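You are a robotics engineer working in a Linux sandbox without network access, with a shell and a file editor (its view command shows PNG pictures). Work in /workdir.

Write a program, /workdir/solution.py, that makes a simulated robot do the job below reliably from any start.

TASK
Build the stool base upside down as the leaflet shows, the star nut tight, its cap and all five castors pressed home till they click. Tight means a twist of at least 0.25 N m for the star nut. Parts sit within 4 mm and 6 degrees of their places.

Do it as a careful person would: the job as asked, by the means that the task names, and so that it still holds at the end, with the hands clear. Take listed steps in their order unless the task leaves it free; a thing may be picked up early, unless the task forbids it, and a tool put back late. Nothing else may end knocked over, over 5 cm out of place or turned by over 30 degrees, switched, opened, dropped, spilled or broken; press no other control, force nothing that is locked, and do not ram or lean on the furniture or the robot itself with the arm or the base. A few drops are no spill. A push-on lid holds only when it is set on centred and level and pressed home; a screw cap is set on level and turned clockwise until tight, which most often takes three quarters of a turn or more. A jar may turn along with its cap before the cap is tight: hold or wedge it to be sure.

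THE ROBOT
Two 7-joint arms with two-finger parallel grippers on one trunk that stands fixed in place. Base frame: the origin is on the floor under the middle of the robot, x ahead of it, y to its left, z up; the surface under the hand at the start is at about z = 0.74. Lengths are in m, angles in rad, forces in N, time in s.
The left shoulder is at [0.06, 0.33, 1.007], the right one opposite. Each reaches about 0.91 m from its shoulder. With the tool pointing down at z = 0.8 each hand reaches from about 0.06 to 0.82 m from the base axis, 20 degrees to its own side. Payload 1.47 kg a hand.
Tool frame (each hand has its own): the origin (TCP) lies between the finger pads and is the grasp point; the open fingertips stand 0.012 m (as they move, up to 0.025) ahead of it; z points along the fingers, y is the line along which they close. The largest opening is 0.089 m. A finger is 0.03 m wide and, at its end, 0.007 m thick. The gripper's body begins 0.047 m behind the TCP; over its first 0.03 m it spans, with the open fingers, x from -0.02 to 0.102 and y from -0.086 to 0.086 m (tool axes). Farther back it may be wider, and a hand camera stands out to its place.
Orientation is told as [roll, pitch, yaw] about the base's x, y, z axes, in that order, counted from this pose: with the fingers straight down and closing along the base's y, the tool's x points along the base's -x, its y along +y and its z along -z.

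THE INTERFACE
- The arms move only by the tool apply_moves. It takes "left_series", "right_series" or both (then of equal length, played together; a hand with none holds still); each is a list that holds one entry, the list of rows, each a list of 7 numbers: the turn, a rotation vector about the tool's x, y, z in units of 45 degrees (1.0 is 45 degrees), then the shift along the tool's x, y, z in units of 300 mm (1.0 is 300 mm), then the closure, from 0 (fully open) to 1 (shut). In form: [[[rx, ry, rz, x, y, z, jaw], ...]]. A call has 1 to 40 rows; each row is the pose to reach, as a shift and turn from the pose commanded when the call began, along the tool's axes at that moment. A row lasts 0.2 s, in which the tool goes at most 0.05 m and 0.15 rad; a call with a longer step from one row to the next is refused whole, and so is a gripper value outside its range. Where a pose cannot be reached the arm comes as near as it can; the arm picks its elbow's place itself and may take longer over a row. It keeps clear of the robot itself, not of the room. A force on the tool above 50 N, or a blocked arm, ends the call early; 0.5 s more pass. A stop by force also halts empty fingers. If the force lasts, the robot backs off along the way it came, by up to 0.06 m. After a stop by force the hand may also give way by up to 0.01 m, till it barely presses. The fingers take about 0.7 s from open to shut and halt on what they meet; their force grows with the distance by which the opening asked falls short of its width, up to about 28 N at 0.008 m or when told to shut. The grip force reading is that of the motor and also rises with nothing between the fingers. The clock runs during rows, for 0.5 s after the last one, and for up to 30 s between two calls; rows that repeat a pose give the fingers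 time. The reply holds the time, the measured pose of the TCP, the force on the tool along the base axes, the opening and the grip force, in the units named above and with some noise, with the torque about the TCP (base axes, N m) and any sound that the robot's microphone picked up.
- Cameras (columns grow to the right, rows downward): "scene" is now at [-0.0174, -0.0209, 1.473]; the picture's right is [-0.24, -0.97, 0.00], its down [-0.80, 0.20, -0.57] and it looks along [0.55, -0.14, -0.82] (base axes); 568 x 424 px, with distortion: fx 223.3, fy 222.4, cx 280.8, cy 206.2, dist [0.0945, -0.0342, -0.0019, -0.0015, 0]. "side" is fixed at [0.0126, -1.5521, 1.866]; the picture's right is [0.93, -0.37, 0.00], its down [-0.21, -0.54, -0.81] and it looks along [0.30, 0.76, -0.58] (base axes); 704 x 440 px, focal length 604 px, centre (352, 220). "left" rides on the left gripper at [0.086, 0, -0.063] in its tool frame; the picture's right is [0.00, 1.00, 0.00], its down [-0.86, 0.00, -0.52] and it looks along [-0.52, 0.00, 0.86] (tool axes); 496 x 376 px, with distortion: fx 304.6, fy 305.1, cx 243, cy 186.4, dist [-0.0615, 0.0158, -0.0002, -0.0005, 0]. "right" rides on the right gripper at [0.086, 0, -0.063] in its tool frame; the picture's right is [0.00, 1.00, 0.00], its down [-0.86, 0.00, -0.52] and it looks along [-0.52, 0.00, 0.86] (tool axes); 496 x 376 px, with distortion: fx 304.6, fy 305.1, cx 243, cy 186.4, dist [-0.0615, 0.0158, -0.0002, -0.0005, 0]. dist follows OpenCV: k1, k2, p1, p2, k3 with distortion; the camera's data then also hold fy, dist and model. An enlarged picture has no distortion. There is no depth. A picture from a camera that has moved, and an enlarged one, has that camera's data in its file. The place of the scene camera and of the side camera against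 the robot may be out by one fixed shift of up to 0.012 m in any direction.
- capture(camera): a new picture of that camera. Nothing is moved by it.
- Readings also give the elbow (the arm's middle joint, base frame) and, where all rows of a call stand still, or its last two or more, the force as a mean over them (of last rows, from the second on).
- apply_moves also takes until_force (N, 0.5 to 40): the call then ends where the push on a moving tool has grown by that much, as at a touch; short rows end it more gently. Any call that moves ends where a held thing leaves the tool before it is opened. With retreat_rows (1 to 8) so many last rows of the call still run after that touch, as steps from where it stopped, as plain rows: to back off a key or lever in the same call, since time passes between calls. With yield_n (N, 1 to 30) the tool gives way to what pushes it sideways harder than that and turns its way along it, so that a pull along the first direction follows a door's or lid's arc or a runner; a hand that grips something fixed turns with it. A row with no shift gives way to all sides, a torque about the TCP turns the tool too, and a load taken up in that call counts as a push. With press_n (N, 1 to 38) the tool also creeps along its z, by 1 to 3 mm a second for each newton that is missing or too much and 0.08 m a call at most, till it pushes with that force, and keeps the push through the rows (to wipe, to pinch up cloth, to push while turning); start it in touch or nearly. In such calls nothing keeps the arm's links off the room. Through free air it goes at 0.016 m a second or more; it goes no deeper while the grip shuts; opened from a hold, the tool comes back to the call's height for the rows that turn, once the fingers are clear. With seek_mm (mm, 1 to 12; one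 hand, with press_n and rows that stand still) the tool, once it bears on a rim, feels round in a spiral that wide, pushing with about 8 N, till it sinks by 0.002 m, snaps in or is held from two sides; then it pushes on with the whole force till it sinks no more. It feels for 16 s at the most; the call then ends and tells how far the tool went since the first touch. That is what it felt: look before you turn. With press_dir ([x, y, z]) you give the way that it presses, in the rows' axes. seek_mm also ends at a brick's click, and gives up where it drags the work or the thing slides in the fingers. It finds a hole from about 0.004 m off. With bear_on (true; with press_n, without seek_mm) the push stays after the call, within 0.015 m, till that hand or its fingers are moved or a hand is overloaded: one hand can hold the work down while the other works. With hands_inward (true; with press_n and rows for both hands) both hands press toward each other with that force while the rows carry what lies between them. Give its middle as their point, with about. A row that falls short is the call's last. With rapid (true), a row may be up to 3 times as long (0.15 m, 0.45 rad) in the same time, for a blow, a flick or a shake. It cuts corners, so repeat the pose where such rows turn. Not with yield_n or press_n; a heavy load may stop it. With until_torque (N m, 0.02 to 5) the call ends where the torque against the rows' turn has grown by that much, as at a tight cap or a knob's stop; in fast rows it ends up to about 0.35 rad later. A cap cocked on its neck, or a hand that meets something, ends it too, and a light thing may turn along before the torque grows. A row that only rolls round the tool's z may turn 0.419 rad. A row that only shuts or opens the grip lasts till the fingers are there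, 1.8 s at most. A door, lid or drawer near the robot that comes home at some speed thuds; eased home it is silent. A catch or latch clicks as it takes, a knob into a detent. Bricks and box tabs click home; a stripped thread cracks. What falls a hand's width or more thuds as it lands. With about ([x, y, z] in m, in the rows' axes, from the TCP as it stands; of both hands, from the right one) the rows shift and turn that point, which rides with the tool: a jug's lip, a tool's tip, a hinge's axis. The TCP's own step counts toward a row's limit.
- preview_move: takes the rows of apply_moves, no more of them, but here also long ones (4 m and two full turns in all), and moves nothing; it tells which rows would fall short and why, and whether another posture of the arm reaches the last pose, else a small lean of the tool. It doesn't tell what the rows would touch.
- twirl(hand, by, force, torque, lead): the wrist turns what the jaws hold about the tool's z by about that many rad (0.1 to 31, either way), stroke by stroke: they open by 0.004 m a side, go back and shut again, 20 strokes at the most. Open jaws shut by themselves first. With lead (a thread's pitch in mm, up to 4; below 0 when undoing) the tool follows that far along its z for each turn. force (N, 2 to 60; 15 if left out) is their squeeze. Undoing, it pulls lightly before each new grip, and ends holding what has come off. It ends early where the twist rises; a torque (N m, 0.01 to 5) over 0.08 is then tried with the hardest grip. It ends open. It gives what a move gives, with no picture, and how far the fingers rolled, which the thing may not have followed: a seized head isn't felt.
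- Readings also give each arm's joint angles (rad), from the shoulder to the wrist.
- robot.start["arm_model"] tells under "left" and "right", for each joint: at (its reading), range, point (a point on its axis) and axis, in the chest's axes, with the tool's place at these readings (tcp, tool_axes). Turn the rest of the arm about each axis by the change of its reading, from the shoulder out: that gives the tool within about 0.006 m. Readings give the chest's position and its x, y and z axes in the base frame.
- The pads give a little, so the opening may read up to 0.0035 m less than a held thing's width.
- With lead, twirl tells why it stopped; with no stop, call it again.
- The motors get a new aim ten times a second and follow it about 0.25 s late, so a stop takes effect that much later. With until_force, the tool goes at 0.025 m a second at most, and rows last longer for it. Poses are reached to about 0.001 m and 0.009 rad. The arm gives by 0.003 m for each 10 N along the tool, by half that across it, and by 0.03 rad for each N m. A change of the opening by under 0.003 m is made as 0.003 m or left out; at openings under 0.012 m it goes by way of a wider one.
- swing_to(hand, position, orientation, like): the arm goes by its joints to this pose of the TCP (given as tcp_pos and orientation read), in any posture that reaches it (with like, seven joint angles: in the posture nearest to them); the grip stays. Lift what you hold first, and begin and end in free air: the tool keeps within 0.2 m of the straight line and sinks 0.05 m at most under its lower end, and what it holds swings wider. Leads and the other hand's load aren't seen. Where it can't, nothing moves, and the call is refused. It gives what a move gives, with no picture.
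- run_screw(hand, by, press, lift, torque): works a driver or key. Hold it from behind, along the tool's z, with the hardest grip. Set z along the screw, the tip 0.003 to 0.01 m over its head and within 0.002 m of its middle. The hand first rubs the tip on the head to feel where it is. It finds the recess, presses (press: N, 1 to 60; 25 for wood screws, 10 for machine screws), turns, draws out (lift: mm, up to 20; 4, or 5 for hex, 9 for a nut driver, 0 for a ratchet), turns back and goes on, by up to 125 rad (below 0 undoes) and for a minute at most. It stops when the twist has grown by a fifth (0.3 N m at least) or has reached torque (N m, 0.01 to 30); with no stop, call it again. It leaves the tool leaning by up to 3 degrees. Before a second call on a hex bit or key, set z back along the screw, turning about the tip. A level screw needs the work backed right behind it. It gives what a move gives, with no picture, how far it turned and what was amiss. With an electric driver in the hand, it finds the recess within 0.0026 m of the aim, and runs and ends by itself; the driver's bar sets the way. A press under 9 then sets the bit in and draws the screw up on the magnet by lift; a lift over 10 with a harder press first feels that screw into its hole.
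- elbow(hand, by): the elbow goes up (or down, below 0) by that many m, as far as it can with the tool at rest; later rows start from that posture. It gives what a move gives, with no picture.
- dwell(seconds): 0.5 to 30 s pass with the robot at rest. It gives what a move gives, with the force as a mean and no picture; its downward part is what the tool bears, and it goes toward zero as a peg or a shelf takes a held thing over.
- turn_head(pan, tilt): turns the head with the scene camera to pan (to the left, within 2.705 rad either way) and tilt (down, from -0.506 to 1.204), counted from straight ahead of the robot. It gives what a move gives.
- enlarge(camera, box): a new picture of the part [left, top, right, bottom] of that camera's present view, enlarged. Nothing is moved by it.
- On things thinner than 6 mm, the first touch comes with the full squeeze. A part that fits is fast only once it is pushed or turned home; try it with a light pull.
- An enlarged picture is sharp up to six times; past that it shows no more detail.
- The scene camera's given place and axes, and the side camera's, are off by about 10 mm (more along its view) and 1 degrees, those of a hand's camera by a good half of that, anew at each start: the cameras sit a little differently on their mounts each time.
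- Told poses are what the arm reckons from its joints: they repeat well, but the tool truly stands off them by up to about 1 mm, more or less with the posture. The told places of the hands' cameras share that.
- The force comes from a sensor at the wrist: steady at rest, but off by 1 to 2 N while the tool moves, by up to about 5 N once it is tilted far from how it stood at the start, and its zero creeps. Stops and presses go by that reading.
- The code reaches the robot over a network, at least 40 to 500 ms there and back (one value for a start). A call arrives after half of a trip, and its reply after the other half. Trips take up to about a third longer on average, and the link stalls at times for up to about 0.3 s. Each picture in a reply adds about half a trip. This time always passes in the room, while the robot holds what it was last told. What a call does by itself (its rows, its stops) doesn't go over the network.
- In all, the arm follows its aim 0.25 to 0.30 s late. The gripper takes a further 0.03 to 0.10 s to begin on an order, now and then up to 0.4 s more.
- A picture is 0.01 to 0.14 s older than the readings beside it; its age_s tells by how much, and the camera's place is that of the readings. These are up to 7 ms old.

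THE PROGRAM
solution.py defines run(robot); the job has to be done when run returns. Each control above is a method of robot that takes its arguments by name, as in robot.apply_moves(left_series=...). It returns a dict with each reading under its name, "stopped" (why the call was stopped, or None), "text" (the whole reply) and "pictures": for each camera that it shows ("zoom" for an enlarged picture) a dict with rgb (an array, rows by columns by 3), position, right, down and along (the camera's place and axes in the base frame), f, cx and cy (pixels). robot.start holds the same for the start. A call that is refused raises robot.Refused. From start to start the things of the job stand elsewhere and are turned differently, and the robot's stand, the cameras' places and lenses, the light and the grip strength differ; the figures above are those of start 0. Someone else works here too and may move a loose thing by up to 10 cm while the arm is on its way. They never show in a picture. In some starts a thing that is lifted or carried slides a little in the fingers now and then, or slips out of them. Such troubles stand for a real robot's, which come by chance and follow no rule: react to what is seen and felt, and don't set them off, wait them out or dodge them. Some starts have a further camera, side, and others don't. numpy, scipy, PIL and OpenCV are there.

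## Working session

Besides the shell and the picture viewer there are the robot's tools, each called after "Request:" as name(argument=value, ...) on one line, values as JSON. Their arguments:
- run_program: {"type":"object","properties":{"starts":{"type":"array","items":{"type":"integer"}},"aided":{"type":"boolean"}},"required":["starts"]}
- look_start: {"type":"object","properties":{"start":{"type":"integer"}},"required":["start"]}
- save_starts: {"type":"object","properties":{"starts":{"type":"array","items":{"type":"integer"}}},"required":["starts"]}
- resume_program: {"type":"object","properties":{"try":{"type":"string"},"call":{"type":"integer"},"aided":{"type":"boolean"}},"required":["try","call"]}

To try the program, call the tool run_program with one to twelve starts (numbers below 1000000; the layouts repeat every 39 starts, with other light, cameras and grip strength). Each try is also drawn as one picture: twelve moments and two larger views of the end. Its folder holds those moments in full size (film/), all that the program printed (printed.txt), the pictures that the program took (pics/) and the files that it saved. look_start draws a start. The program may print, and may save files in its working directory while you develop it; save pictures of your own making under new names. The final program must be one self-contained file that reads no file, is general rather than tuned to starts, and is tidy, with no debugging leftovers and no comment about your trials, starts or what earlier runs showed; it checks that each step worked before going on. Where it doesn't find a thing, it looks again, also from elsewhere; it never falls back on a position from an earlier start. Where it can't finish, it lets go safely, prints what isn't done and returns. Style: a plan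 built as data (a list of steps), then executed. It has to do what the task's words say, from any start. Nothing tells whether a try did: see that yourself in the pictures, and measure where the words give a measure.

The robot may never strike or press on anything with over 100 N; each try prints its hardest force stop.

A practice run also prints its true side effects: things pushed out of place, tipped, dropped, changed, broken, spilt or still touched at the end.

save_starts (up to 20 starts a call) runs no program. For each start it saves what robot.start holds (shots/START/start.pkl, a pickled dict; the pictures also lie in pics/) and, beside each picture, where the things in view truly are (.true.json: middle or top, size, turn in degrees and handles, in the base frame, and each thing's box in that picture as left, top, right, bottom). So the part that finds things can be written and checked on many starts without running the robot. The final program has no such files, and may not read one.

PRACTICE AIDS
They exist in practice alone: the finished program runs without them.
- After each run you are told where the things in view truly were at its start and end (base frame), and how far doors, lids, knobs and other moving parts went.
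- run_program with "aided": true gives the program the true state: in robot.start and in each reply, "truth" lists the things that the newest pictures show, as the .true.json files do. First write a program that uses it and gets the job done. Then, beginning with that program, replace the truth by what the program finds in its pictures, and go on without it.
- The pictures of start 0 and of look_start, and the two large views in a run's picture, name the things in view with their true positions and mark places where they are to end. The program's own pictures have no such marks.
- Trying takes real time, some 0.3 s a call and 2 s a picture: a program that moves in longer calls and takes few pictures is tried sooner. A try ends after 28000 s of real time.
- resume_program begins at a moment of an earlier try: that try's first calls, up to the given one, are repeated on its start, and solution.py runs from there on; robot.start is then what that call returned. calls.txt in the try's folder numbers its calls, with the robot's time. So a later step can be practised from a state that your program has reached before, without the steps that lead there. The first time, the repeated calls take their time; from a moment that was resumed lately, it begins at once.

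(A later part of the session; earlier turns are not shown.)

```bash
cd /workdir/dev; cat src/10_head.py src/15_debug.py src/20_shapes.py
```

```text
"""Builds the stool base upside down: legs, clamp plate, washer, star nut, cap, castors.

The hand cameras survey the bench and are calibrated on the hub.  Every part is located by fitting the
edges of its model to pictures, on the bench and again in the fingers.  The job is a list of steps
(PLAN); each step is checked before the next one begins.  Lengths are in metres unless marked as mm.
"""
import itertools
from dataclasses import dataclass, field, replace
from functools import cached_property, lru_cache

import cv2
import numpy as np
from scipy.optimize import least_squares
from scipy.spatial import ConvexHull
from scipy.spatial.transform import Rotation

MM = 0.001
DEG = np.pi / 180
HANDS = ("left", "right")
X, Y, Z = np.eye(3)


class Trouble(Exception):
    """A step did not work as planned."""


class Refusal(Trouble):
    """The robot refused a call, and nothing moved."""


# ---------------------------------------------------------------------------------------------- poses

def turn(axis, angle=1.0):
    """The pose that turns about an axis through the origin."""
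    pose = np.eye(4)
    pose[:3, :3] = cv2.Rodrigues(np.asarray(axis, float) * angle)[0]
    return pose


def shift(x=0.0, y=0.0, z=0.0):
    pose = np.eye(4)
    pose[:3, 3] = x, y, z
    return pose


def frame(origin, x, y, z):
    pose = np.eye(4)
    pose[:3] = np.column_stack([x, y, z, origin])
    return pose


def inv(pose):
    return np.linalg.inv(pose)


def carry(pose, points):
    """The points as moved by a pose."""
    return np.asarray(points) @ pose[:3, :3].T + pose[:3, 3]


def length(vectors):
    return np.linalg.norm(vectors, axis=-1)


def unit(vectors):
    return vectors / (length(vectors)[..., None] + 1e-12)


def rotvec(pose):
    return Rotation.from_matrix(pose[..., :3, :3]).as_rotvec()


def heading(vector):
    return np.arctan2(vector[1], vector[0])


def wrap(angle, period=2 * np.pi):
    return (angle + period / 2) % period - period / 2


def tilt_of(pose):
    """The angle between a pose's z and straight up."""
    return np.arccos(np.clip(pose[2, 2], -1, 1))


def lifted(pose, height):
    return shift(z=height) @ pose


def apart(a, b):
    return length(a[:3, 3] - b[:3, 3])


def swing(source, target):
    """The shortest turn that takes one direction to another."""
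    axis = np.cross(source, target)
    if length(axis) < 1e-9:
        axis = np.cross(source, [0.36, 0.48, 0.8])
    return turn(unit(axis), np.arccos(np.clip(np.dot(source, target), -1, 1)))


def turned_at(pose, rotation, point):
    """The pose after a turn about a point, both given in the base frame."""
    return shift(*point) @ rotation @ shift(*-np.asarray(point)) @ pose


def nudged(pose, step):
    """The pose after a small shift and turn along its own axes."""
    return pose @ shift(*step[:3]) @ turn(step[3:])


def difference(a, b):
    """The shift and turn, along the axes of pose a, that lead to pose b."""
    step = inv(a) @ b
    return np.concatenate([step[:3, 3], rotvec(step)])


import pickle, os, time
DBG = {"n": 0, "log": None, "t0": time.time(), "save": False}


def debug(*words):
    with np.printoptions(precision=4, suppress=True, linewidth=200):
        text = " ".join(f"{w:.4g}" if isinstance(w, (float, np.floating)) else str(w) for w in words)
    if DBG["log"]:
        DBG["log"].write(text + "\n"); DBG["log"].flush()
    elif not DBG.get("quiet"):
        print(text)


def debug_call(arm, control, arguments, reply):
    DBG["n"] += 1
    h = arm.name
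    extra = [l for l in reply["text"].split("\n") if not l.startswith(("t:", "stopped", "left_", "right_", "chest", "head", "left joints", "right joints"))]
    opts = {k: v for k, v in arguments.items() if not k.endswith("series") and k not in ("position", "orientation", "like", "hand")}
    debug(f"    #{DBG['n']} t={reply['t']} {h[0]} {control[:5]}", opts or "", reply[h + "_tcp_pos"], "F", reply[h + "_wrist_force"], "M", reply[h + "_wrist_torque"],
          "gap", reply[h + "_finger_gap"], reply[h + "_grip_force"], reply["stopped"] or "", extra or "")


def debug_look(arm, view, reply):
    DBG["n"] += 1
    view.number = DBG["n"]
    debug(f"    #{DBG['n']} look {arm.name[0]}", (difference(arm.pose, view.tool) * 1000).round(1))
    DBG["truth"] = reply.get("truth")
    if reply.get("heard"): debug("heard", reply["heard"])
    if DBG["save"]:
        p = dict(reply["pictures"]["zoom"]); p["rgb"] = cv2.imencode(".png", p["rgb"])[1]
        pickle.dump(dict(picture=p, hand=arm.name, gap=arm.gap, error=arm.lens.error, offset=np.mean(arm.lens.offsets, 0), hue=arm.lens.bench_hue, truth=reply.get("truth")), open(f"v{DBG['n']:04d}.pkl", "wb"))


def debug_fit(tag, views, bodies, others=()):
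    if DBG["save"]:
        names = {k.shape: n for n, k in KINDS.items()}
        for view in views:
            pickle.dump(dict(view=view.number, bodies=[(names[s], p) for s, p in bodies], others=[(names[s], p) for s, p in others]), open(f"f{view.number:04d}_{tag}.pkl", "wb"))


def debug_state(job, tag):
    if not DBG["save"] or not job.calibrated:
        return
    b = job.bench
    st = dict(n=DBG["n"], level=b.level, top=np.packbits(b.top), site=job.site, surveys=job.surveys,
              things=[dict(t.__dict__, kind=t.kind.name) for t in b.things],
              arms=[dict(error=a.lens.error, offset=np.mean(a.lens.offsets, 0), hue=a.lens.bench_hue, pose=a.pose, jaw=a.jaw, hold=a.hold, load=b.things.index(a.load) if a.load else None) for a in job.arms],
              start={k: v for k, v in job.arms[0].robot.start.items() if k in ("arm_model", "chest position", "chest axes")},
              readings={k: v for k, v in job.arms[0].readings.items() if k not in ("pictures", "truth", "arm_model")},
              optics={h: dict(job.arms[0].robot.start["pictures"][h], rgb=job.arms[0].robot.start["pictures"][h]["rgb"].shape) for h in HANDS})
    pickle.dump(st, open(f"s{DBG['n']:04d}_{tag}.pkl", "wb"))
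    debug("STATE", DBG["n"], tag, "real", round(time.time() - DBG["t0"]))


def debug_restore(robot, blob):
    import base64, zlib
    st = pickle.loads(zlib.decompress(base64.b64decode(blob))) if isinstance(blob, str) else blob
    class Again:
        Refused = getattr(robot, "Refused", Exception)
        start = {**st["readings"], **st["start"], "pictures": {h: dict(p, rgb=np.zeros(p["rgb"], np.uint8)) for h, p in st["optics"].items()}}
        def __getattr__(self, name):
            return getattr(robot, name)
    job = Job(Again())
    b = job.bench
    b.level, job.site = st["level"], st["site"]
    b.top = np.unpackbits(st["top"])[:b.top.size].reshape(b.top.shape) > 0
    b.things = [Thing(None, None) for t in st["things"]]
    for t, z in zip(b.things, st["things"]):
        t.__dict__.update(z, kind=KINDS[z["kind"]])
    job.calibrated, job.surveys = True, st.get("surveys", 1)
    for a, z in zip(job.arms, st["arms"]):
        a.lens.error, a.lens.bench_hue, a.pose, a.jaw, a.hold = z["error"], z["hue"], z["pose"], z["jaw"], z["hold"]
        a.lens.offsets = [z.get("offset", np.zeros(6))] * 20
        a.load = None if z["load"] is None else b.things[z["load"]]
    DBG["n"] = st["n"]
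    return job


def debug_start(robot):
    DBG.update(log=open("log.txt", "w"), save=True)
    return debug_restore(robot, STATE) if "STATE" in globals() else Job(robot)


# --------------------------------------------------------------------------------------------- shapes

class Shape:
    """A body given in mm: convex solids, sharp edges (polylines) and round barrels (start, end, radius)."""

    def __init__(self, solids, lines=(), barrels=(), spacing=2.0):
        self.solids = [np.asarray(solid, float) * MM for solid in solids]
        planes = [np.unique(ConvexHull(solid).equations.round(6), axis=0) for solid in self.solids]
        self.planes = np.vstack(planes)
        self.first_plane = np.cumsum([0] + [len(p) for p in planes[:-1]])
        self.corners = np.vstack(self.solids)
        self.middle = (self.corners.min(0) + self.corners.max(0)) / 2
        self.radius = length(self.corners - self.middle).max()
        edges = [self.sample(line, spacing) for line in lines] + [np.zeros((0, 6))]
        rounds = [np.insert(self.sample([a, b], spacing), 6, r * MM, 1) for a, b, r in barrels]
        self.edges, self.barrels = np.vstack(edges), np.vstack(rounds + [np.zeros((0, 7))])

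    @staticmethod
    def sample(line, spacing):
        """Points along a polyline, each with the line's direction."""
        line = np.asarray(line, float)
        rows = []
        for a, b in zip(line[:-1], line[1:]):
            count = max(1, int(length(b - a) / spacing - 0.5))
            rows += [np.concatenate([(a + (b - a) * k / (count + 1)) * MM, unit(b - a)]) for k in range(1, count + 1)]
        return np.array(rows)

    def outline(self, eye):
        """Edge points and directions, with the sides of the barrels as they are seen from the eye."""
        centres, axes, radii = self.barrels[:, :3], self.barrels[:, 3:6], self.barrels[:, 6:]
        toward = np.cross(axes, np.cross(eye - centres, axes))
        lean = np.minimum(radii / (length(toward)[:, None] + 1e-9), 1)
        near = centres + radii * lean * unit(toward)
        side = radii * np.sqrt(1 - lean ** 2) * unit(np.cross(axes, toward))
        return np.vstack([self.edges[:, :3], near + side, near - side]), np.vstack([self.edges[:, 3:], axes, axes])

    def entry(self, origins, directions, shrink=0.0):
        """How far each ray goes before it enters the body (infinite where it misses)."""
        depth = origins @ self.planes[:, :3].T + self.planes[:, 3] + shrink
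        rate = directions @ self.planes[:, :3].T + 1e-9
        meet = -depth / rate
        enter = np.maximum.reduceat(np.where(rate < 0, meet, -np.inf), self.first_plane, 1)
        leave = np.minimum.reduceat(np.where(rate > 0, meet, np.inf), self.first_plane, 1)
        return np.where((enter < leave) & (leave > 0), enter, np.inf).min(1)

    def skin(self, spacing):
        """Points spread over the surface."""
        points = []
        for solid in self.solids:
            for a, b, c in solid[ConvexHull(solid).simplices]:
                n = int(max(length(b - a), length(c - a), length(c - b)) / spacing) + 1
                points += [a + (b - a) * i / n + (c - a) * j / n for i in range(n + 1) for j in range(n + 1 - i)]
        points = np.array(points)
        points = points[np.argsort(-length(points - self.middle))]
        return points[np.unique(np.round(points / spacing), axis=0, return_index=True)[1]]


def box(xs, ys, zs):
    return list(itertools.product(xs, ys, zs))


def at_height(points, z):
    return [(x, y, z) for x, y in points]


def prism(points, low, high):
    return at_height(points, low) + at_height(points, high)


def circle(radius, z, x=0.0, start=0, stop=360):
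    angles = np.linspace(start, stop, max(5, int(radius ** 0.6 * (stop - start) / 60))) * DEG
    radius /= np.cos((angles[1] - angles[0]) / 2)
    return [(x + radius * np.cos(a), radius * np.sin(a), z) for a in angles]


def drum(radius, low, high, x=0.0):
    angles = np.arange(0, 360, 18) * DEG
    return prism([(x + radius * np.cos(a), radius * np.sin(a)) for a in angles], low, high)


def mirrored(points):
    """Half an outline (y > 0), continued by its mirror image."""
    return list(points) + [(p[0], -p[1], *p[2:]) for p in points[::-1]]


def both_sides(lines):
    return list(lines) + [np.multiply(line, [1, -1, 1]) for line in lines]


def fivefold(lines):
    return [carry(turn(Z, 72 * DEG * k), line) for k in range(5) for line in lines]


def hub_shape():
    """Stands on its origin; a slot opens along x."""
    tip = (61 * np.cos(36 * DEG), 61 * np.sin(36 * DEG))
    root = (30.6, 30.6 * np.tan(36 * DEG))
    slot = [(56, 7.5), (41.5, 7.5), (41.5, 14.45), (30.6, 14.45)]
    rim = [(56, 7.5), (56, 20), tip]
    solids = fivefold(both_sides([prism([(30.6, 14.45), (56, 14.45), (56, 20), tip, root], 0, 38),
                                  box((41.5, 56), (7.5, 14.45), (0, 38))]) + [box((30, 56), (-15, 15), (0, 6))])
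    solids += [np.vstack(fivefold([prism([root], 0, 38)])), drum(4.8, 38, 76)]
    lines = fivefold([at_height(mirrored(slot), 38)] + both_sides([at_height(rim, 38), prism(rim[:1], 6, 38)]))
    return Shape(solids, lines + [circle(4.7, 76)], [((0, 0, 54), (0, 0, 75), 4.9)], spacing=2.5)


def leg_shape():
    """Lies on its origin, the tenon toward -x and the socket toward +x."""
    tenon = [(-63.4, 7.05), (-79, 7.05), (-79, 14), (-89, 14)]
    flank = [(-63.4, 16, 37), (64, 12, 24.7)]
    belly = [(-63.4, 16, 4), (-63.4, 13, 0), (64, 12, 4), (64, 9, 0)]
    solids = [box((-89, -79), (-14, 14), (7, 38)), box((-79, -63), (-7, 7), (7, 38)),
              mirrored(flank + belly), drum(13.9, 0, 30, 75)]
    lines = [at_height(mirrored(tenon), 38), at_height(mirrored(tenon), 7.4), circle(9, 30, 75), circle(6.35, 30, 75),
             circle(13.9, 30, 75, -125, 125)]
    lines += [[(x, y, 30.88 - 0.0965 * x) for x, y in mirrored([(a, 8.2), (b, 8.2)]) + [(a, 8.2)]]
              for a, b in ((-56.5, -21.7), (-17.3, 18), (22.3, 57.5))]
    lines += both_sides([[(-63.4, 7, 37)] + flank, prism(tenon[2:3], 7.4, 38), prism(tenon[3:], 7.4, 38),
                         [flank[0], belly[0], belly[2]]])
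    return Shape(solids, lines, [((75, 0, 6), (75, 0, 30), 13.9)], spacing=2.5)


def plate_shape():
    lines = [circle(54, 2.8), circle(19.8, 12.8), circle(5.5, 12.8), circle(19.8, 3)]
    return Shape([drum(54, 0, 3), drum(20, 3, 13)], lines, [((0, 0, 3), (0, 0, 13), 19.9)])


def washer_shape():
    return Shape([drum(15, 0, 2)], [circle(15, 1.8), circle(15, 0.2), circle(5.55, 2), circle(5.55, 0)])


def nut_shape():
    """Stands on its collar; a lobe points along x."""
    angles = np.arange(0, 361, 6)
    radii = np.interp(np.abs(wrap(angles, 72)), np.arange(0, 37, 6), [22.15, 22.05, 21.55, 20.35, 19.05, 17.85, 17.4])
    rim = np.column_stack([radii * np.cos(angles * DEG), radii * np.sin(angles * DEG)])
    lobe = prism([*rim[:6], *rim[-6:], (0, 0)], 5.3, 13.3)
    lines = [at_height(rim, 13.3), at_height(rim, 5.3), circle(8, 14), circle(5.3, 14), circle(5.3, 0)]
    return Shape(fivefold([lobe]) + [drum(17, 5.3, 13.3), drum(11, 0, 6), drum(8, 13, 14)], lines)


def cap_shape():
    """Stands on its open end; the other end has a rounded rim."""
    rim = circle(5.7, 8.7)
    barrels = [((0, 0, 0), (0, 0, 8.7), 9)] + [(a, b, 3.3) for a, b in zip(rim[:-1], rim[1:])]
    return Shape([drum(9, 0, 8.7) + drum(8, 0, 11) + drum(5.7, 0, 12)], [circle(8.9, 0.1), circle(5, 0)], barrels, 1.2)


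def castor_shape():
    """The origin is the middle of the wheels, which turn about y; the stem points down."""
    def on_axle(points):
        return carry(turn(X, 90 * DEG), points)

    solids = [on_axle(drum(25, -20, 20) + drum(20, -23.6, 23.6)), drum(9.3, -30, -5, 17), drum(5, -53, -30, 17)]
    lines = both_sides([on_axle(circle(19.6, 23.5)), on_axle(circle(24.8, 21.3, 0, 30, 215)),
                        on_axle(circle(24.6, 10, 0, 30, 215))])
    lines += [circle(8, -31, 17), circle(3.4, -53, 17)]
    barrels = [((17, 0, -32), (17, 0, -51), 5), ((17, 0, -20), (17, 0, -30), 9.4)]
    barrels += [(*ends, 25) for ends in both_sides([[(0, 10, 0), (0, 21, 0)]])]
    return Shape(solids, lines, barrels)


def finger_reach(gap):
    """How far the fingertips stand ahead of the grasp point at an opening."""
    return np.sqrt(0.055 ** 2 - (gap / 2 - 0.009) ** 2) - 0.030


def finger_solids(gap):
    """The two fingers in the tool's frame, in mm."""
    y, z = gap / 2 / MM, finger_reach(gap) / MM
    return both_sides([box((-15, 15), (y, y + 6.5), (z - 41, z)), box((-9, 9), (y + 6, y + 14), (z - 41, z - 7)),
                       box((-14, 14), (y, y + 15), (z - 53, z - 39)) + box((-14, 14), (14, y + 33), (z - 70, z - 64))
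                       + box((-8, 8), (14, y + 42), (z - 85, z - 72))])


HAND_SOLIDS = [box((-25, 25), (-49, 49), (-47,)) + box((-38, 38), (-48, 48), (-190,)),
               box((-53, -25), (-18, 18), (-122, -78)), box((72, 106), (-14, 14), (-99, -62)),
               box((75,), (-6, 6), (-95, -82)) + box((35,), (-6, 6), (-125, -110))]
HUB, LEG, PLATE, WASHER = hub_shape(), leg_shape(), plate_shape(), washer_shape()
NUT, CAP, CASTOR = nut_shape(), cap_shape(), castor_shape()
BLOCK = Shape([box((-105, 105), (-80, 80), (0, 28))])
PEG_BOARD = Shape([box((-95, 95), (-28, 28), (0, 8))])
LEAFLET = Shape([box((-5, 193), (-210, 210), (0,)) + box((160, 193), (-210, 210), (268,))])
```

```bash
cd /workdir/dev; cat src/30_vision.py
```

```text
# --------------------------------------------------------------------------------------------- vision

CAMERA_MOUNT = frame([0.086, 0, -0.063], Y, [-0.8557, 0, -0.5175], [-0.5175, 0, 0.8557])
RESTING = np.array([30 * MM, 30 * MM, 0.4 * MM, 0.05 * DEG, 0.05 * DEG, 20 * DEG])
LEVEL = np.array([30 * MM, 30 * MM, 20 * MM, 0.6 * DEG, 0.6 * DEG, 20 * DEG])
LOOSE = np.array([30 * MM, 30 * MM, 10 * MM, 20 * DEG, 20 * DEG, 20 * DEG])
SIZE_DOUBT = 0.2 * MM       # how far a model's outline may be off, so that its size tells little of its distance
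AIM_DOUBT = 0.6 * MM        # how far the pictures from different postures may be off against each other


@dataclass
class Lens:
    """What is learnt about one camera."""
    offsets: list = field(default_factory=list)                     # from CAMERA_MOUNT to where it is told to sit
    error: np.ndarray = field(default_factory=lambda: np.eye(4))    # from there to where it truly sits
    bench_hue: np.ndarray = None

    @property
    def mount(self):
        return nudged(CAMERA_MOUNT, np.mean(self.offsets, 0))


def camera_pose(picture):
    pose = frame(picture["position"], picture["right"], picture["down"], picture["along"])
    pose[:3, :3] = Rotation.from_matrix(pose[:3, :3]).as_matrix()
    return pose


class View:
    """One undistorted picture of a hand's camera."""

    def __init__(self, picture, lens, gap):
        self.rgb, self.lens = picture["rgb"], lens
        self.focal, self.centre = picture["f"], np.array([picture["cx"], picture["cy"]])
        self.size = np.array(self.rgb.shape[1::-1])
        self.told = camera_pose(picture)
        self.tool = self.told @ inv(lens.mount)
        self.fingers = (Shape(finger_solids(gap)), self.tool)
        self.slopes = self.gradients(0.9)

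    @property
    def pose(self):
        return self.told @ self.lens.error

    def gradients(self, blur):
        smooth = cv2.GaussianBlur(self.rgb.astype(np.float32), (0, 0), blur)
        return [cv2.Sobel(smooth, -1, dx, 1 - dx, scale=1 / 8) for dx in (1, 0)]

    def project(self, points):
        local = carry(inv(self.pose), points)
        return self.centre + self.focal * local[..., :2] / np.maximum(local[..., 2:], 1e-3)

    def shows(self, pixels, border=0):
        return ((pixels >= border) & (pixels <= self.size - 1 - border)).all(-1)

    def on_plane(self, pixels, height):
        """Where the rays through pixels meet a level plane."""
        rays = np.insert((pixels - self.centre) / self.focal, 2, 1, -1) @ self.pose[:3, :3].T
        return self.pose[:3, 3] + rays * (height - self.pose[2, 3]) / np.minimum(rays[..., 2:], -1e-3)

    def pixel_size(self, point):
        return length(point - self.pose[:3, 3]) / self.focal

    def covered(self, bodies, grow=0):
        """The pixels that these bodies cover."""
        mask = np.zeros(self.rgb.shape[:2], np.uint8)
        for shape, pose in bodies:
            for solid in shape.solids:
                if (carry(inv(self.pose) @ pose, solid)[:, 2] > 0).any():
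                    pixels = np.clip(self.project(carry(pose, solid)), -20000, 20000)
                    cv2.fillConvexPoly(mask, cv2.convexHull(pixels.round().astype(np.int32)), 1)
        return grown(mask, grow) > 0

    def hue(self):
        """Red and blue against green, as logarithms, and the brightness."""
        smooth = cv2.GaussianBlur(self.rgb.astype(np.float32), (0, 0), 1.1) + 4
        return np.log(smooth[..., ::2] / smooth[..., 1:2]), smooth.mean(2)

    @cached_property
    def colours(self):
        """Masks of what the pixels look like, judged against the bench top."""
        hue, light = self.hue()
        red, blue = (hue - self.lens.bench_hue).transpose(2, 0, 1)
        like_bench = (np.abs(red) < 0.07) & (np.abs(blue + 0.02) < 0.095)
        light = light / np.percentile(light[like_bench] if like_bench.mean() > 0.02 else light, 65)
        dark = (light < 0.38) | ((light < 0.6) & (blue > 0.09))
        dark &= (red < 0.3) & (blue > -0.4)
        return {"bench": like_bench & ~dark, "dark": dark, "grey": (blue > 0.075) & (red < 0.1) | dark,
                "red": (red > 0.5) & (blue > -0.25), "yellow": (blue < -0.45 - 0.8 * np.maximum(red - 0.1, 0)) & (red < 0.4),
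                "wood": (red > 0.1) & (red < 0.45) & (blue < -0.05) & (blue > -0.55) & ~dark}


def grown(image, cells):
    disc = cv2.getStructuringElement(cv2.MORPH_ELLIPSE, (2 * int(cells) + 1,) * 2)
    return cv2.dilate(image, disc)


def sampled(image, pixels):
    """An image at an array of pixel positions (rows by columns by 2)."""
    return cv2.remap(image, pixels.astype(np.float32), None, cv2.INTER_LINEAR)


def visible_edges(view, bodies, others=()):
    """The edge points of the bodies that the view shows: base-frame points, pixels and normals in the picture."""
    eye = view.pose[:3, 3]
    parts = [(pose, *shape.outline(carry(inv(pose), eye))) for shape, pose in bodies]
    points = np.vstack([carry(pose, p) for pose, p, _ in parts])
    directions = np.vstack([d @ pose[:3, :3].T for pose, _, d in parts])
    pixels = view.project(points)
    along = view.project(points + 1e-4 * directions) - pixels
    keep = view.shows(pixels, 3) & (length(along) > 0.25e-4 / view.pixel_size(points))
    blockers = [(body, 0.45 * MM) for body in bodies] + [(body, -1 * MM) for body in [view.fingers, *others]]
    for (shape, pose), shrink in blockers:
        rays = unit(eye - points)
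        near = keep & (length(np.cross(carry(pose, shape.middle) - points, rays)) < shape.radius + 2 * MM)
        keep[near] = np.isinf(shape.entry(carry(inv(pose), points[near]), rays[near] @ pose[:3, :3], shrink))
    return points[keep], pixels[keep], unit(along[keep])[:, ::-1] * [1, -1]


def nearest_edges(view, pixels, normals, reach):
    """For each pixel, the offset along its normal to the likeliest edge in the picture, and that edge's weight."""
    steps = np.arange(-np.ceil(reach) - 1, np.ceil(reach) + 2)
    tangents = normals[:, ::-1] * [1, -1]
    line = pixels[:, None] + normals[:, None] * steps[:, None]
    gx, gy = (sum(sampled(g, line + k * tangents[:, None]) for k in (-2, 0, 2)) / 3 for g in view.slopes)
    across, along = (length(gx * v[:, :1, None] + gy * v[:, 1:, None]) for v in (normals, tangents))
    before, middle, after = across[:, :-2], across[:, 1:-1], across[:, 2:]
    clean = np.maximum(middle - 1.5 * along[:, 1:-1] - 0.4, 0)
    weight = clean / (clean + 2) * ((middle >= before) & (middle > after))
    best = np.arange(len(pixels)), (weight * np.exp(-0.5 * (steps[1:-1] / reach) ** 2)).argmax(1)
    fraction = 0.5 * (before - after)[best] / np.minimum((before - 2 * middle + after)[best], -1e-6)
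    return steps[1:-1][best[1]] + np.clip(fraction, -0.5, 0.5), weight[best]


def fit(members, pose, views, freedom, others=(), reaches=(4, 3, 2, 1.5, 1, 0.7), axes=np.eye(3)):
    """Moves a pose till the edges of its members (shape, place in that pose) lie on those of the pictures.

    freedom tells how far the pose may be off, as shifts and turns along the given axes; reaches, in mm, tell
    how far edges are sought in each round.  Returns the pose and the share of the edges that then agree.
    """
    bulk = max(members, key=lambda member: member[0].radius)
    spread = np.concatenate([freedom, [SIZE_DOUBT / bulk[0].radius], np.full(2 * len(views), AIM_DOUBT)])
    moved, agreement = np.zeros(len(spread)), 0.0
    for reach in reaches:
        parts = []
        for k, view in enumerate(views):
            points, pixels, normals = visible_edges(view, [(s, pose @ place) for s, place in members], others)
            if len(points) < 8:
                continue
            size, aim = view.pixel_size(pose[:3, 3]), slice(7 + 2 * k, 9 + 2 * k)
            offsets, strength = nearest_edges(view, pixels + moved[aim] / size, normals, max(1.5, reach * MM / size))
            local = carry(inv(view.pose), points)
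            slope = np.column_stack([normals, -(normals * local[:, :2]).sum(1) / local[:, 2]])
            slope = slope * size * view.focal / local[:, 2:] @ view.pose[:3, :3].T
            slopes = np.zeros((len(points), len(spread)))
            slopes[:, :6] = np.hstack([slope @ axes, np.cross(points - pose[:3, 3], slope) @ axes])
            slopes[:, 6] = (slope * (points - carry(pose @ bulk[1], bulk[0].middle))).sum(1)
            slopes[:, aim] = normals * (len(views) > 1)
            parts.append((slopes, offsets * size, strength, *np.outer([size, min(1, 60 / len(points))], np.ones(len(points)))))
        if not parts:
            return pose, 0.0
        slopes, misses, strength, sizes, shares = (np.concatenate(part) for part in zip(*parts))
        noise, scales = 0.15 * MM + 0.4 * sizes, np.maximum(0.3 * reach * MM, 0.5 * sizes)
        step = np.zeros(len(spread))
        for widen in (4, 2, 1, 1, 1):
            trust = strength * shares / noise ** 2 / (1 + ((misses - slopes @ step) / (widen * scales)) ** 2)
            step = np.linalg.solve(slopes.T * trust @ slopes + np.diag(spread ** -2.0),
                                   slopes.T @ (trust * misses) - moved / spread ** 2)
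        moved += step
        moved[6:] = 0, *np.clip(moved[7:], -2.5 * AIM_DOUBT, 2.5 * AIM_DOUBT)
        pose = shift(*axes @ step[:3]) @ turned_at(pose, turn(axes @ step[3:6]), pose[:3, 3])
        agreement = np.mean(np.sqrt(strength) * np.exp(-0.5 * ((misses - slopes @ step) / (1.4 * noise)) ** 2))
    return pose, agreement


def alone(shape):
    return [(shape, np.eye(4))]


def slide(members, guesses, view, radius, others=(), keep=4):
    """Slides each guessed pose about in a level plane, up to a radius; returns those that suit the picture best."""
    middle = np.mean([guess[:3, 3] for guess in guesses], 0)
    zoom = min(1.0, view.pixel_size(middle) / (0.9 * MM))
    gx, gy = (cv2.resize(g, None, fx=zoom, fy=zoom) / zoom ** 0.5 for g in view.gradients(0.8 / zoom))
    span = int(radius * zoom / view.pixel_size(middle)) + 1
    maps = []
    for angle in np.arange(12) * 15 * DEG:
        across, along = (length(gx * np.cos(a) + gy * np.sin(a)) for a in (angle, angle + np.pi / 2))
        clean = np.maximum(across - 1.5 * along - 0.5, 0).astype(np.float32)
        maps.append(np.pad(cv2.GaussianBlur(clean / (clean + 4), (0, 0), 0.7), span + 1))
    windows = np.lib.stride_tricks.sliding_window_view(np.array(maps), (2 * span + 1,) * 2, (1, 2))
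    found = []
    for guess in guesses:
        _, pixels, normals = visible_edges(view, [(shape, guess @ place) for shape, place in members], others)
        if len(pixels) < 8:
            continue
        every = slice(None, None, len(pixels) // 150 + 1)
        columns, rows = ((pixels[every] + 0.5) * zoom + 0.5).round().astype(int).T
        bins = np.round(heading(normals[every].T) / (15 * DEG)).astype(int) % 12
        scores = windows[bins, rows, columns].mean(0)
        offset = (np.array(np.unravel_index(scores.argmax(), scores.shape))[::-1] - span) / zoom
        centre = carry(guess, members[0][0].middle)
        found.append(((scores.max() - 0.1) * len(pixels) ** 0.4, shift(*view.on_plane(view.project(centre) + offset, centre[2]) - centre) @ guess))
    return [pose for _, pose in sorted(found, key=lambda item: -item[0])[:keep]]


def best_of(fits, members, views, others=()):
    """Of several fits (pose, agreement), the one that explains the most edges."""
    def merit(pose, agreement):
        bodies = [(shape, pose @ place) for shape, place in members]
        return (agreement - 0.3) * sum(len(visible_edges(view, bodies, others)[0]) for view in views) ** 0.6

    return max(fits, key=lambda item: merit(*item))


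def locate(members, guesses, views, radius, freedom, others=(), keep=4):
    """The best fit, and its agreement, from guesses that are slid about in the first view."""
    fits = [fit(members, pose, views, freedom, others) for pose in slide(members, guesses, views[0], radius, others, keep)]
    return best_of(fits, members, views, others) if fits else (guesses[0], 0.0)
```

```bash
cd /workdir/dev; cat src/35_bench.py src/40_arms.py
```

```text
# ---------------------------------------------------------------------------------------------- bench

CELL = 2 * MM
GRID_ORIGIN = np.array([0.10, -0.90])
GRID = GRID_ORIGIN + CELL * np.stack(np.mgrid[:520, :830], -1)
UPRIGHT, UPSIDE_DOWN = np.eye(4), turn(X, np.pi)
LEG_YAWS = np.add.outer([0, 180], [-4, -2, 0, 2, 4]).ravel() * DEG
PEG_SEAT = 18.3 * MM        # how high the washer lies on its peg
ON_SIDE, ON_OTHER_SIDE = turn(X, 90 * DEG), turn(X, -90 * DEG)


@dataclass(eq=False)
class Kind:
    """A sort of thing: how it looks from above, and the ways it can rest on a level top."""
    name: str
    shape: Shape
    count: int
    colour: str
    patch: tuple            # length and width of its colour patch, in mm; one number for a disc
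    patch_height: float
    rests: tuple = (UPRIGHT,)
    period: float = 360     # it looks the same after this turn about its z, in degrees (0: after any)
    loose: bool = True      # one of the job's parts, which the hands may move

    @property
    def middle(self):
        """The middle of its bulk: on the axis of a round thing, between the wheels of a castor."""
        return self.shape.middle * ((0, 0, 0) if self.name == "castor" else (1, 1, 1) if self.period == 360 else Z)

    def resting(self, rest, x, y, level, yaw=0.0):
        """The pose in one of its rests, with its middle over x, y."""
        pose = turn(Z, yaw) @ rest
        middle = carry(pose, self.middle)
        return shift(x - middle[0], y - middle[1], level - carry(pose, self.shape.corners)[:, 2].min()) @ pose

    def yaws(self, rest, step):
        period = self.period if abs(rest[2, 2]) > 0.99 else 360
        return np.arange(0, max(period, 1), step) * DEG

    def any_way(self, pose):
        """Turns that cover the ways in which a thing may lean on something; a leg keeps the heading of this pose."""
        if self.name == "leg":
            return [turn(Z, heading(pose[:3, 0]) + yaw) @ turn(Y, pitch * DEG) @ turn(X, roll * DEG)
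                    for yaw in LEG_YAWS[::2] for pitch in range(-24, 25, 8) for roll in range(0, 360, 20)]
        heights = np.linspace(1, -1, 130)
        around = np.sqrt(1 - heights ** 2) * np.exp(2.4j * np.arange(len(heights)))
        return [swing(Z, up) @ turn(Z, yaw) for up in np.column_stack([around.real, around.imag, heights])
                for yaw in self.yaws(UPRIGHT, 18)]


KINDS = {kind.name: kind for kind in [
    Kind("leaflet", LEAFLET, 1, "grey", (80, 420), 0.0, loose=False),
    Kind("hub", HUB, 1, "grey", (112,), 0.038, period=72),
    Kind("plate", PLATE, 1, "grey", (106,), 0.005, (UPRIGHT, UPSIDE_DOWN), period=0),
    Kind("leg", LEG, 5, "dark", (172, 24), 0.026, (UPRIGHT, ON_SIDE, ON_OTHER_SIDE, UPSIDE_DOWN)),
    Kind("castor", CASTOR, 5, "grey", (48,), 0.040, (ON_SIDE, ON_OTHER_SIDE)),
    Kind("nut", NUT, 1, "red", (38,), 0.014, (UPRIGHT, UPSIDE_DOWN), period=72),
    Kind("washer", WASHER, 1, "yellow", (28,), 0.020, period=0),
    Kind("cap", CAP, 1, "yellow", (16,), 0.012, (UPRIGHT, UPSIDE_DOWN, ON_SIDE), period=0),
    Kind("block", BLOCK, 1, "wood", (210, 160), 0.028, loose=False),
    Kind("peg board", PEG_BOARD, 1, "wood", (190, 56), 0.008, loose=False)]}


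@dataclass(eq=False)
class Thing:
    kind: Kind
    pose: np.ndarray
    score: float = np.inf       # how well it matched the pictures of the whole bench
    sure: bool = False          # its pose is known well enough to take hold of it
    place: np.ndarray = None    # its pose in the hub's frame, once it is fitted
    home: bool = False          # it is all the way down, tight or clicked

    @property
    def name(self):
        return self.kind.name

    @property
    def free(self):
        return self.kind.loose and self.place is None

    @property
    def body(self):
        return self.kind.shape, self.pose

    @property
    def middle(self):
        return carry(self.pose, self.kind.middle)


def cells(points):
    """Grid indices of points."""
    index = np.round((np.asarray(points)[..., :2] - GRID_ORIGIN) / CELL).astype(int)
    return np.clip(index[..., 0], 0, GRID.shape[0] - 1), np.clip(index[..., 1], 0, GRID.shape[1] - 1)


def footprint(bodies, grow=0.0):
    mask = np.zeros(GRID.shape[:2], np.uint8)
    for shape, pose in bodies:
        for solid in shape.solids:
            cv2.fillConvexPoly(mask, cv2.convexHull(np.column_stack(cells(carry(pose, solid))[::-1])), 1)
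    return grown(mask, round(grow / CELL)) > 0


def room_in(mask):
    """How far each cell lies from the nearest one outside the mask."""
    return cv2.distanceTransform(mask.astype(np.uint8), cv2.DIST_L2, 5) * CELL


def relief(bodies, level):
    """The height of the top of the bodies over each cell of the grid."""
    heights = np.full(GRID.shape[:2], level, np.float32)
    for shape, pose in bodies:
        under = footprint([(shape, pose)])
        origins = carry(inv(pose), np.insert(GRID[under], 2, 2.0, 1))
        heights[under] = np.maximum(heights[under], 2.0 - shape.entry(origins, -pose[2:3, :3], -0.5 * MM))
    return heights


def evidence(views, colour, height, hidden_by=(), finger_margin=6):
    """For each cell, the share of the views that show this colour at its height; steep views count most."""
    votes, weights = np.zeros((2, *GRID.shape[:2]), np.float32)
    for view in views:
        pixels = view.project(np.dstack([GRID, np.broadcast_to(height, votes.shape)]))
        clear = ~(view.covered([view.fingers], finger_margin) | view.covered(hidden_by, 3 * MM * view.focal / 0.4))
        slant = length(GRID - view.pose[:2, 3]) / (view.pose[2, 3] - height)
        weight = sampled(clear.astype(np.float32), pixels) / (1 + slant ** 2) ** 3
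        votes += weight * sampled(view.colours[colour].astype(np.float32), pixels)
        weights += weight
    return votes / (weights + 0.003)


def patch_kernel(patch, yaw):
    """Weights that answer with 1 to a patch of this size and heading that stands free."""
    half = np.array(patch) / 2
    span = int((length(half) + 12) * MM / CELL)
    offsets = np.stack(np.mgrid[-span:span + 1, -span:span + 1], -1) * CELL / MM @ turn(Z, yaw)[:2, :2]
    outside = length(offsets) - half[0] if len(patch) == 1 else (np.abs(offsets) - half).max(-1)
    inner, ring = outside <= 0, (outside > 3) & (outside < 11)
    return (inner / inner.sum() - 0.7 * ring / ring.sum()).astype(np.float32)


def patches(votes, patch, count, allowed):
    """The places (x, y, heading, score) where the votes form such a patch, best first."""
    yaws = np.arange(0, 180, 3 if len(patch) == 2 else 180) * DEG
    scores, headings = np.full(votes.shape, -1, np.float32), np.zeros(votes.shape)
    for yaw in yaws:
        score = cv2.filter2D(votes, -1, patch_kernel(patch, yaw), borderType=cv2.BORDER_CONSTANT)
        headings[score > scores] = yaw
        scores = np.maximum(scores, score)
    scores[~allowed] = -1
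    found = []
    while len(found) < count and scores.max() > 0.3:
        best = np.unravel_index(scores.argmax(), scores.shape)
        found.append((*GRID[best], headings[best], scores[best]))
        offsets = np.abs((GRID - GRID[best]) @ turn(Z, headings[best])[:2, :2]) / MM
        scores[(offsets[..., 0] < 0.85 * patch[0]) & (offsets[..., 1] < patch[-1])] = -1
    return found


def learn_bench_hue(views, level):
    """The commonest hue in front of the robot."""
    pixels = np.stack(np.meshgrid(np.arange(0, views[0].size[0], 4), np.arange(0, views[0].size[1] * 2 // 3, 4)), -1)
    hues = []
    for view in views:
        ahead = (np.abs(view.on_plane(pixels, level)[..., :2] - [0.56, -0.08]) < [0.18, 0.45]).all(-1)
        hues.append(view.hue()[0][pixels[..., 1], pixels[..., 0]][ahead])
    hues = np.vstack(hues)
    hue = np.median(hues, 0)
    for radius in (0.1, 0.06, 0.04, 0.04):
        hue = hues[length(hues - hue) < radius].mean(0)
    return hue


def facing(views, point, count=3):
    """Those of the views that show a point best."""
    def slant(view):
        pixel = view.project(point)
        column, row = np.clip(pixel, 0, view.size - 1).astype(int)
        hidden = not view.shows(pixel, 12) or view.covered([view.fingers], 20)[row, column]
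        return length(unit(point - view.pose[:3, 3])[:2]) + 0.5 * (not view.shows(pixel, 45)) + 10 * hidden

    ranked = sorted(views, key=slant)
    return ranked[:1] + [view for view in ranked[1:count] if slant(view) < 10]


class Bench:
    """The bench top and what is on it."""

    def __init__(self, level):
        self.level = level
        self.top = np.ones(GRID.shape[:2], bool)
        self.things = []

    def all(self, name):
        return [thing for thing in self.things if thing.name == name]

    def fitted(self, name):
        return [thing for thing in self.assembly() if thing.name == name]

    @property
    def hub(self):
        if not self.all("hub"):
            raise Trouble("the hub was not found")
        return self.all("hub")[0]

    def assembly(self):
        """The hub and what is fitted to it."""
        return [thing for thing in self.things if thing.place is not None]

    def move_assembly(self, pose):
        for thing in self.assembly():
            thing.pose = pose @ thing.place

    def bodies(self, *but):
        return [thing.body for thing in self.things if thing not in but]

    def find_top(self, views, finger_margin):
        bare = evidence(views, "bench", self.level, finger_margin=finger_margin) > 0.4
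        bare = cv2.morphologyEx(bare.astype(np.uint8), cv2.MORPH_OPEN, np.ones((5, 5), np.uint8))
        _, labels, stats, _ = cv2.connectedComponentsWithStats(bare)
        largest = np.argwhere(labels == 1 + stats[1:, cv2.CC_STAT_AREA].argmax())[:, ::-1].astype(np.int32)
        corners = cv2.boxPoints(cv2.minAreaRect(largest)).round().astype(np.int32)
        self.top = cv2.fillConvexPoly(np.zeros_like(bare), corners, 1) > 0

    def find_leaflet(self, views, finger_margin):
        """The leaflet's foot is a long straight border with bare bench before it and none behind."""
        covered = 1 - evidence(views, "bench", self.level, finger_margin=finger_margin)
        span = int(0.24 / CELL)
        offsets = np.stack(np.mgrid[-span:span + 1, -span:span + 1], -1) * CELL
        best = (0.0, None)
        for yaw in np.arange(-30, 31, 1.5) * DEG:
            depth, side = (offsets @ turn(Z, yaw)[:2, :2]).transpose(2, 0, 1)
            foot = (depth > 0) & (depth < 0.03) & (np.abs(side) < 0.21)
            before = (depth > -0.02) & (depth < 0.02) & (np.abs(side) < 0.23) & ~foot
            scores = cv2.filter2D(covered, -1, (foot / foot.sum() - before / before.sum()).astype(np.float32))
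            scores[~self.inside(0.05)] = 0
            if scores.max() > best[0]:
                x, y = GRID[np.unravel_index(scores.argmax(), scores.shape)]
                best = scores.max(), shift(x, y, self.level) @ turn(Z, yaw)
        return [Thing(KINDS["leaflet"], best[1])] if best[0] > 0.5 else []

    def supports(self, x, y, *but):
        """The levels on which a thing at x, y may rest: the bench, and whatever else lies there."""
        near = [thing.body for thing in self.things if thing not in but and thing.name != "leaflet"
                and length(thing.middle[:2] - [x, y]) < thing.kind.shape.radius + 0.012]
        heights = relief(near, self.level)[length(GRID - [x, y]) < 0.012]
        top = np.percentile(heights, 70)
        return [self.level] + [top] * int(top > self.level + 2 * MM)

    def guesses(self, kind, x, y, *but, yaws=None):
        """Poses for a thing seen at x, y: in each of its rests, on each support."""
        levels = self.supports(x, y, *but) + [self.level + PEG_SEAT] * (kind.name == "washer")
        return [kind.resting(rest, x, y, level, yaw) for rest in kind.rests for level in levels
                for yaw in (kind.yaws(rest, 8) if yaws is None else yaws)]

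    def find(self, kind, views, mirages=(), calibrated=True):
        """Adds the things of a kind that the views show, as many as are missing, but none at these mirages."""
        missing, margin = kind.count - len(self.all(kind.name)), 8 if calibrated else 25
        if missing < 1:
            return
        if kind.name == "leaflet":
            self.things += self.find_leaflet(views, margin)
            return
        known = [thing for thing in self.things if thing.kind.colour != "wood" or kind.colour == "wood"]
        bright = kind.colour in ("red", "yellow")
        heights = relief([thing.body for thing in self.assembly() if bright], self.level) + kind.patch_height
        hidden_by = [thing.body for thing in known if not bright or thing.kind.colour == kind.colour]
        votes = evidence(views, kind.colour, heights, hidden_by, margin)
        allowed = self.inside(0.004) & ~footprint([thing.body for thing in mirages if thing.kind is kind])
        found = []
        for x, y, yaw, score in patches(votes, kind.patch, missing + 2 * kind.loose, allowed):
            if not kind.loose:
                found.append(Thing(kind, kind.resting(UPRIGHT, x, y, self.level, yaw), score))
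                continue
            yaws = yaw + LEG_YAWS if kind.name == "leg" else None
            near = facing(views, np.array([x, y, heights[cells([x, y])]]), 3 if calibrated else 1)
            pose, agreement = locate(alone(kind.shape), self.guesses(kind, x, y, yaws=yaws), near,
                                     0.012 if calibrated else 0.04, RESTING if calibrated else LEVEL,
                                     [thing.body for thing in known])
            score += agreement * (3 if kind.name == "hub" else 1) - 0.25
            found.append(Thing(kind, pose, score, sure=kind.name == "leg" and agreement > 0.55 and score > 1.0))
            debug("found", kind.name, found[-1].middle.round(4), round(score, 2), round(agreement, 2), round(tilt_of(pose) / DEG))
        for thing in sorted(found, key=lambda thing: -thing.score):
            rivals = [other for other in self.all(kind.name) if length(other.middle - thing.middle) < 0.03]
            if thing.score > 0.4 and not rivals and len(self.all(kind.name)) < kind.count:
                self.things.append(thing)

    def inside(self, margin):
        """The cells that lie this far inside the edge of the bench top."""
        return room_in(self.top) > margin


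def calibrate(views, poses, level):
    """The mount error of a camera, and the hub's true pose, from the poses in which its views show the hub."""
    marks = np.array([[0, 0, 38], [50, 0, 38], [-50, 0, 38], [0, 50, 38], [0, -50, 38]]) * MM
    seen = [carry(inv(view.pose) @ pose, marks) for view, pose in zip(views, poses)]

    def unpack(values):
        return nudged(np.eye(4), values[:6]), shift(*values[6:9]) @ turn(Z, values[9])

    def misses(values):
        error, hub = unpack(values)
        rows = []
        for view, points in zip(views, seen):
            miss = carry(inv(view.told @ error) @ hub, marks) - points
            distance, ray = length(points[0]), unit(points[0])
            rows.append((miss - 0.7 * np.outer(miss @ ray, ray)).ravel() / (0.15 * MM + 0.001 * distance))
        return np.concatenate(rows + [values[:3] / 0.012, values[3:6] / (1.2 * DEG), [(values[8] - level) / 0.004]])

    start = np.concatenate([np.zeros(6), poses[-1][:3, 3], [heading(poses[-1][:3, 0])]])
    values = least_squares(misses, start, loss="soft_l1", x_scale=0.01).x
    worst = np.sqrt((misses(values)[:-7].reshape(len(views), -1) ** 2).mean(1))
    return *unpack(values), worst


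# ----------------------------------------------------------------------------------------------- arms

FINGERS_DOWN = turn(Y, np.pi)
EASY_POSTURE = np.array([0.5, 0.3, -0.15, 1.5, 0.0, 1.2, 0.0])
POSTURE_WEIGHT = np.array([0.0, 0.0, 1.0, 0.0, 0.25, 0.0, 0.0])


class Chain:
    """The joints of one arm; works on many postures at once."""

    def __init__(self, start, hand):
        model = start["arm_model"][hand]
        chest = frame(start["chest position"], *np.array(start["chest axes"]))
        self.zero = np.array(model["at"])
        self.low, self.high = np.array(model["range"]).T
        self.points = carry(chest, model["point"])
        self.axes = unit(np.array(model["axis"]) @ chest[:3, :3].T)
        self.tool = chest @ frame(model["tcp"], *np.array(model["tool_axes"]))
        self.tool[:3, :3] = Rotation.from_matrix(self.tool[:3, :3]).as_matrix()

    def forward(self, joints):
        """Tool poses, and a point and the direction of each joint's axis."""
        poses = np.tile(np.eye(4), (len(joints), 1, 1))
        points, axes = [], []
        for point, axis, angles in zip(self.points, self.axes, (joints - self.zero).T):
            points.append(poses[:, :3, :3] @ point + poses[:, :3, 3])
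            axes.append(poses[:, :3, :3] @ axis)
            link = np.tile(np.eye(4), (len(joints), 1, 1))
            link[:, :3, :3] = Rotation.from_rotvec(angles[:, None] * axis).as_matrix()
            link[:, :3, 3] = point - link[:, :3, :3] @ point
            poses = poses @ link
        return poses @ self.tool, np.stack(points, 1), np.stack(axes, 1)

    def links(self, joints):
        """Points along the forearm and the wrist in each posture."""
        _, points, _ = self.forward(joints)
        shares = np.linspace(0, 1, 5)[:, None]
        return np.concatenate([points[:, None, a] * (1 - shares) + points[:, None, b] * shares
                               for a, b in ((3, 5), (5, 6))], 1)

    def descend(self, goals, joints, rounds, margin):
        """Damped least squares from the given postures; tells which of them arrive."""
        for k in range(rounds + 1):
            poses, points, axes = self.forward(joints)
            error = np.hstack([goals[:, :3, 3] - poses[:, :3, 3],
                               0.25 * rotvec(goals[:, :3, :3] @ poses[:, :3, :3].transpose(0, 2, 1))])
            if k == rounds:
                return joints, length(error) < 1.5 * MM
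            jacobian = np.concatenate([np.cross(axes, poses[:, None, :3, 3] - points), 0.25 * axes], 2)
            ease = 0.3 * POSTURE_WEIGHT * (EASY_POSTURE - joints) * (k < rounds - 5)
            error -= np.einsum("nji,nj->ni", jacobian, ease)
            square = jacobian.transpose(0, 2, 1) @ jacobian + 4e-4 * np.eye(6)
            step = ease + (jacobian @ np.linalg.solve(square, error[..., None]))[..., 0]
            step *= np.minimum(1, 0.6 / (np.abs(step).max(1, keepdims=True) + 1e-9))
            joints = np.clip(joints + step, self.low + margin, self.high - margin)

    def solve(self, goals):
        """The easiest posture for each goal, and its strain (infinite where it is out of reach)."""
        goals = np.asarray(goals)
        seeds = np.tile(EASY_POSTURE, (3 * len(goals), 1))
        seeds[:, 6] = np.tile([-2.1, 0.0, 2.1], len(goals))
        joints, arrived = self.descend(np.repeat(goals, 3, 0), seeds, 24, 0.12)
        strain = np.where(arrived, self.strain(joints), np.inf).reshape(-1, 3)
        best = np.arange(len(goals)), strain.argmin(1)
        return joints.reshape(-1, 3, 7)[best], strain[best]

    def strain(self, joints):
        """Grows near the ends of the joints' ranges, with a stretched elbow and with a twisted arm."""
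        room = np.minimum(joints - self.low, self.high - joints)
        cramped = (np.clip(1 - room / 0.5, 0, 1) ** 2).sum(1)
        stretched = np.clip(1 - (joints[:, 3] - 0.4) / 0.6, 0, 2) ** 2
        return cramped + 2 * stretched + 0.3 * (POSTURE_WEIGHT * (joints - EASY_POSTURE) ** 2).sum(1)
```

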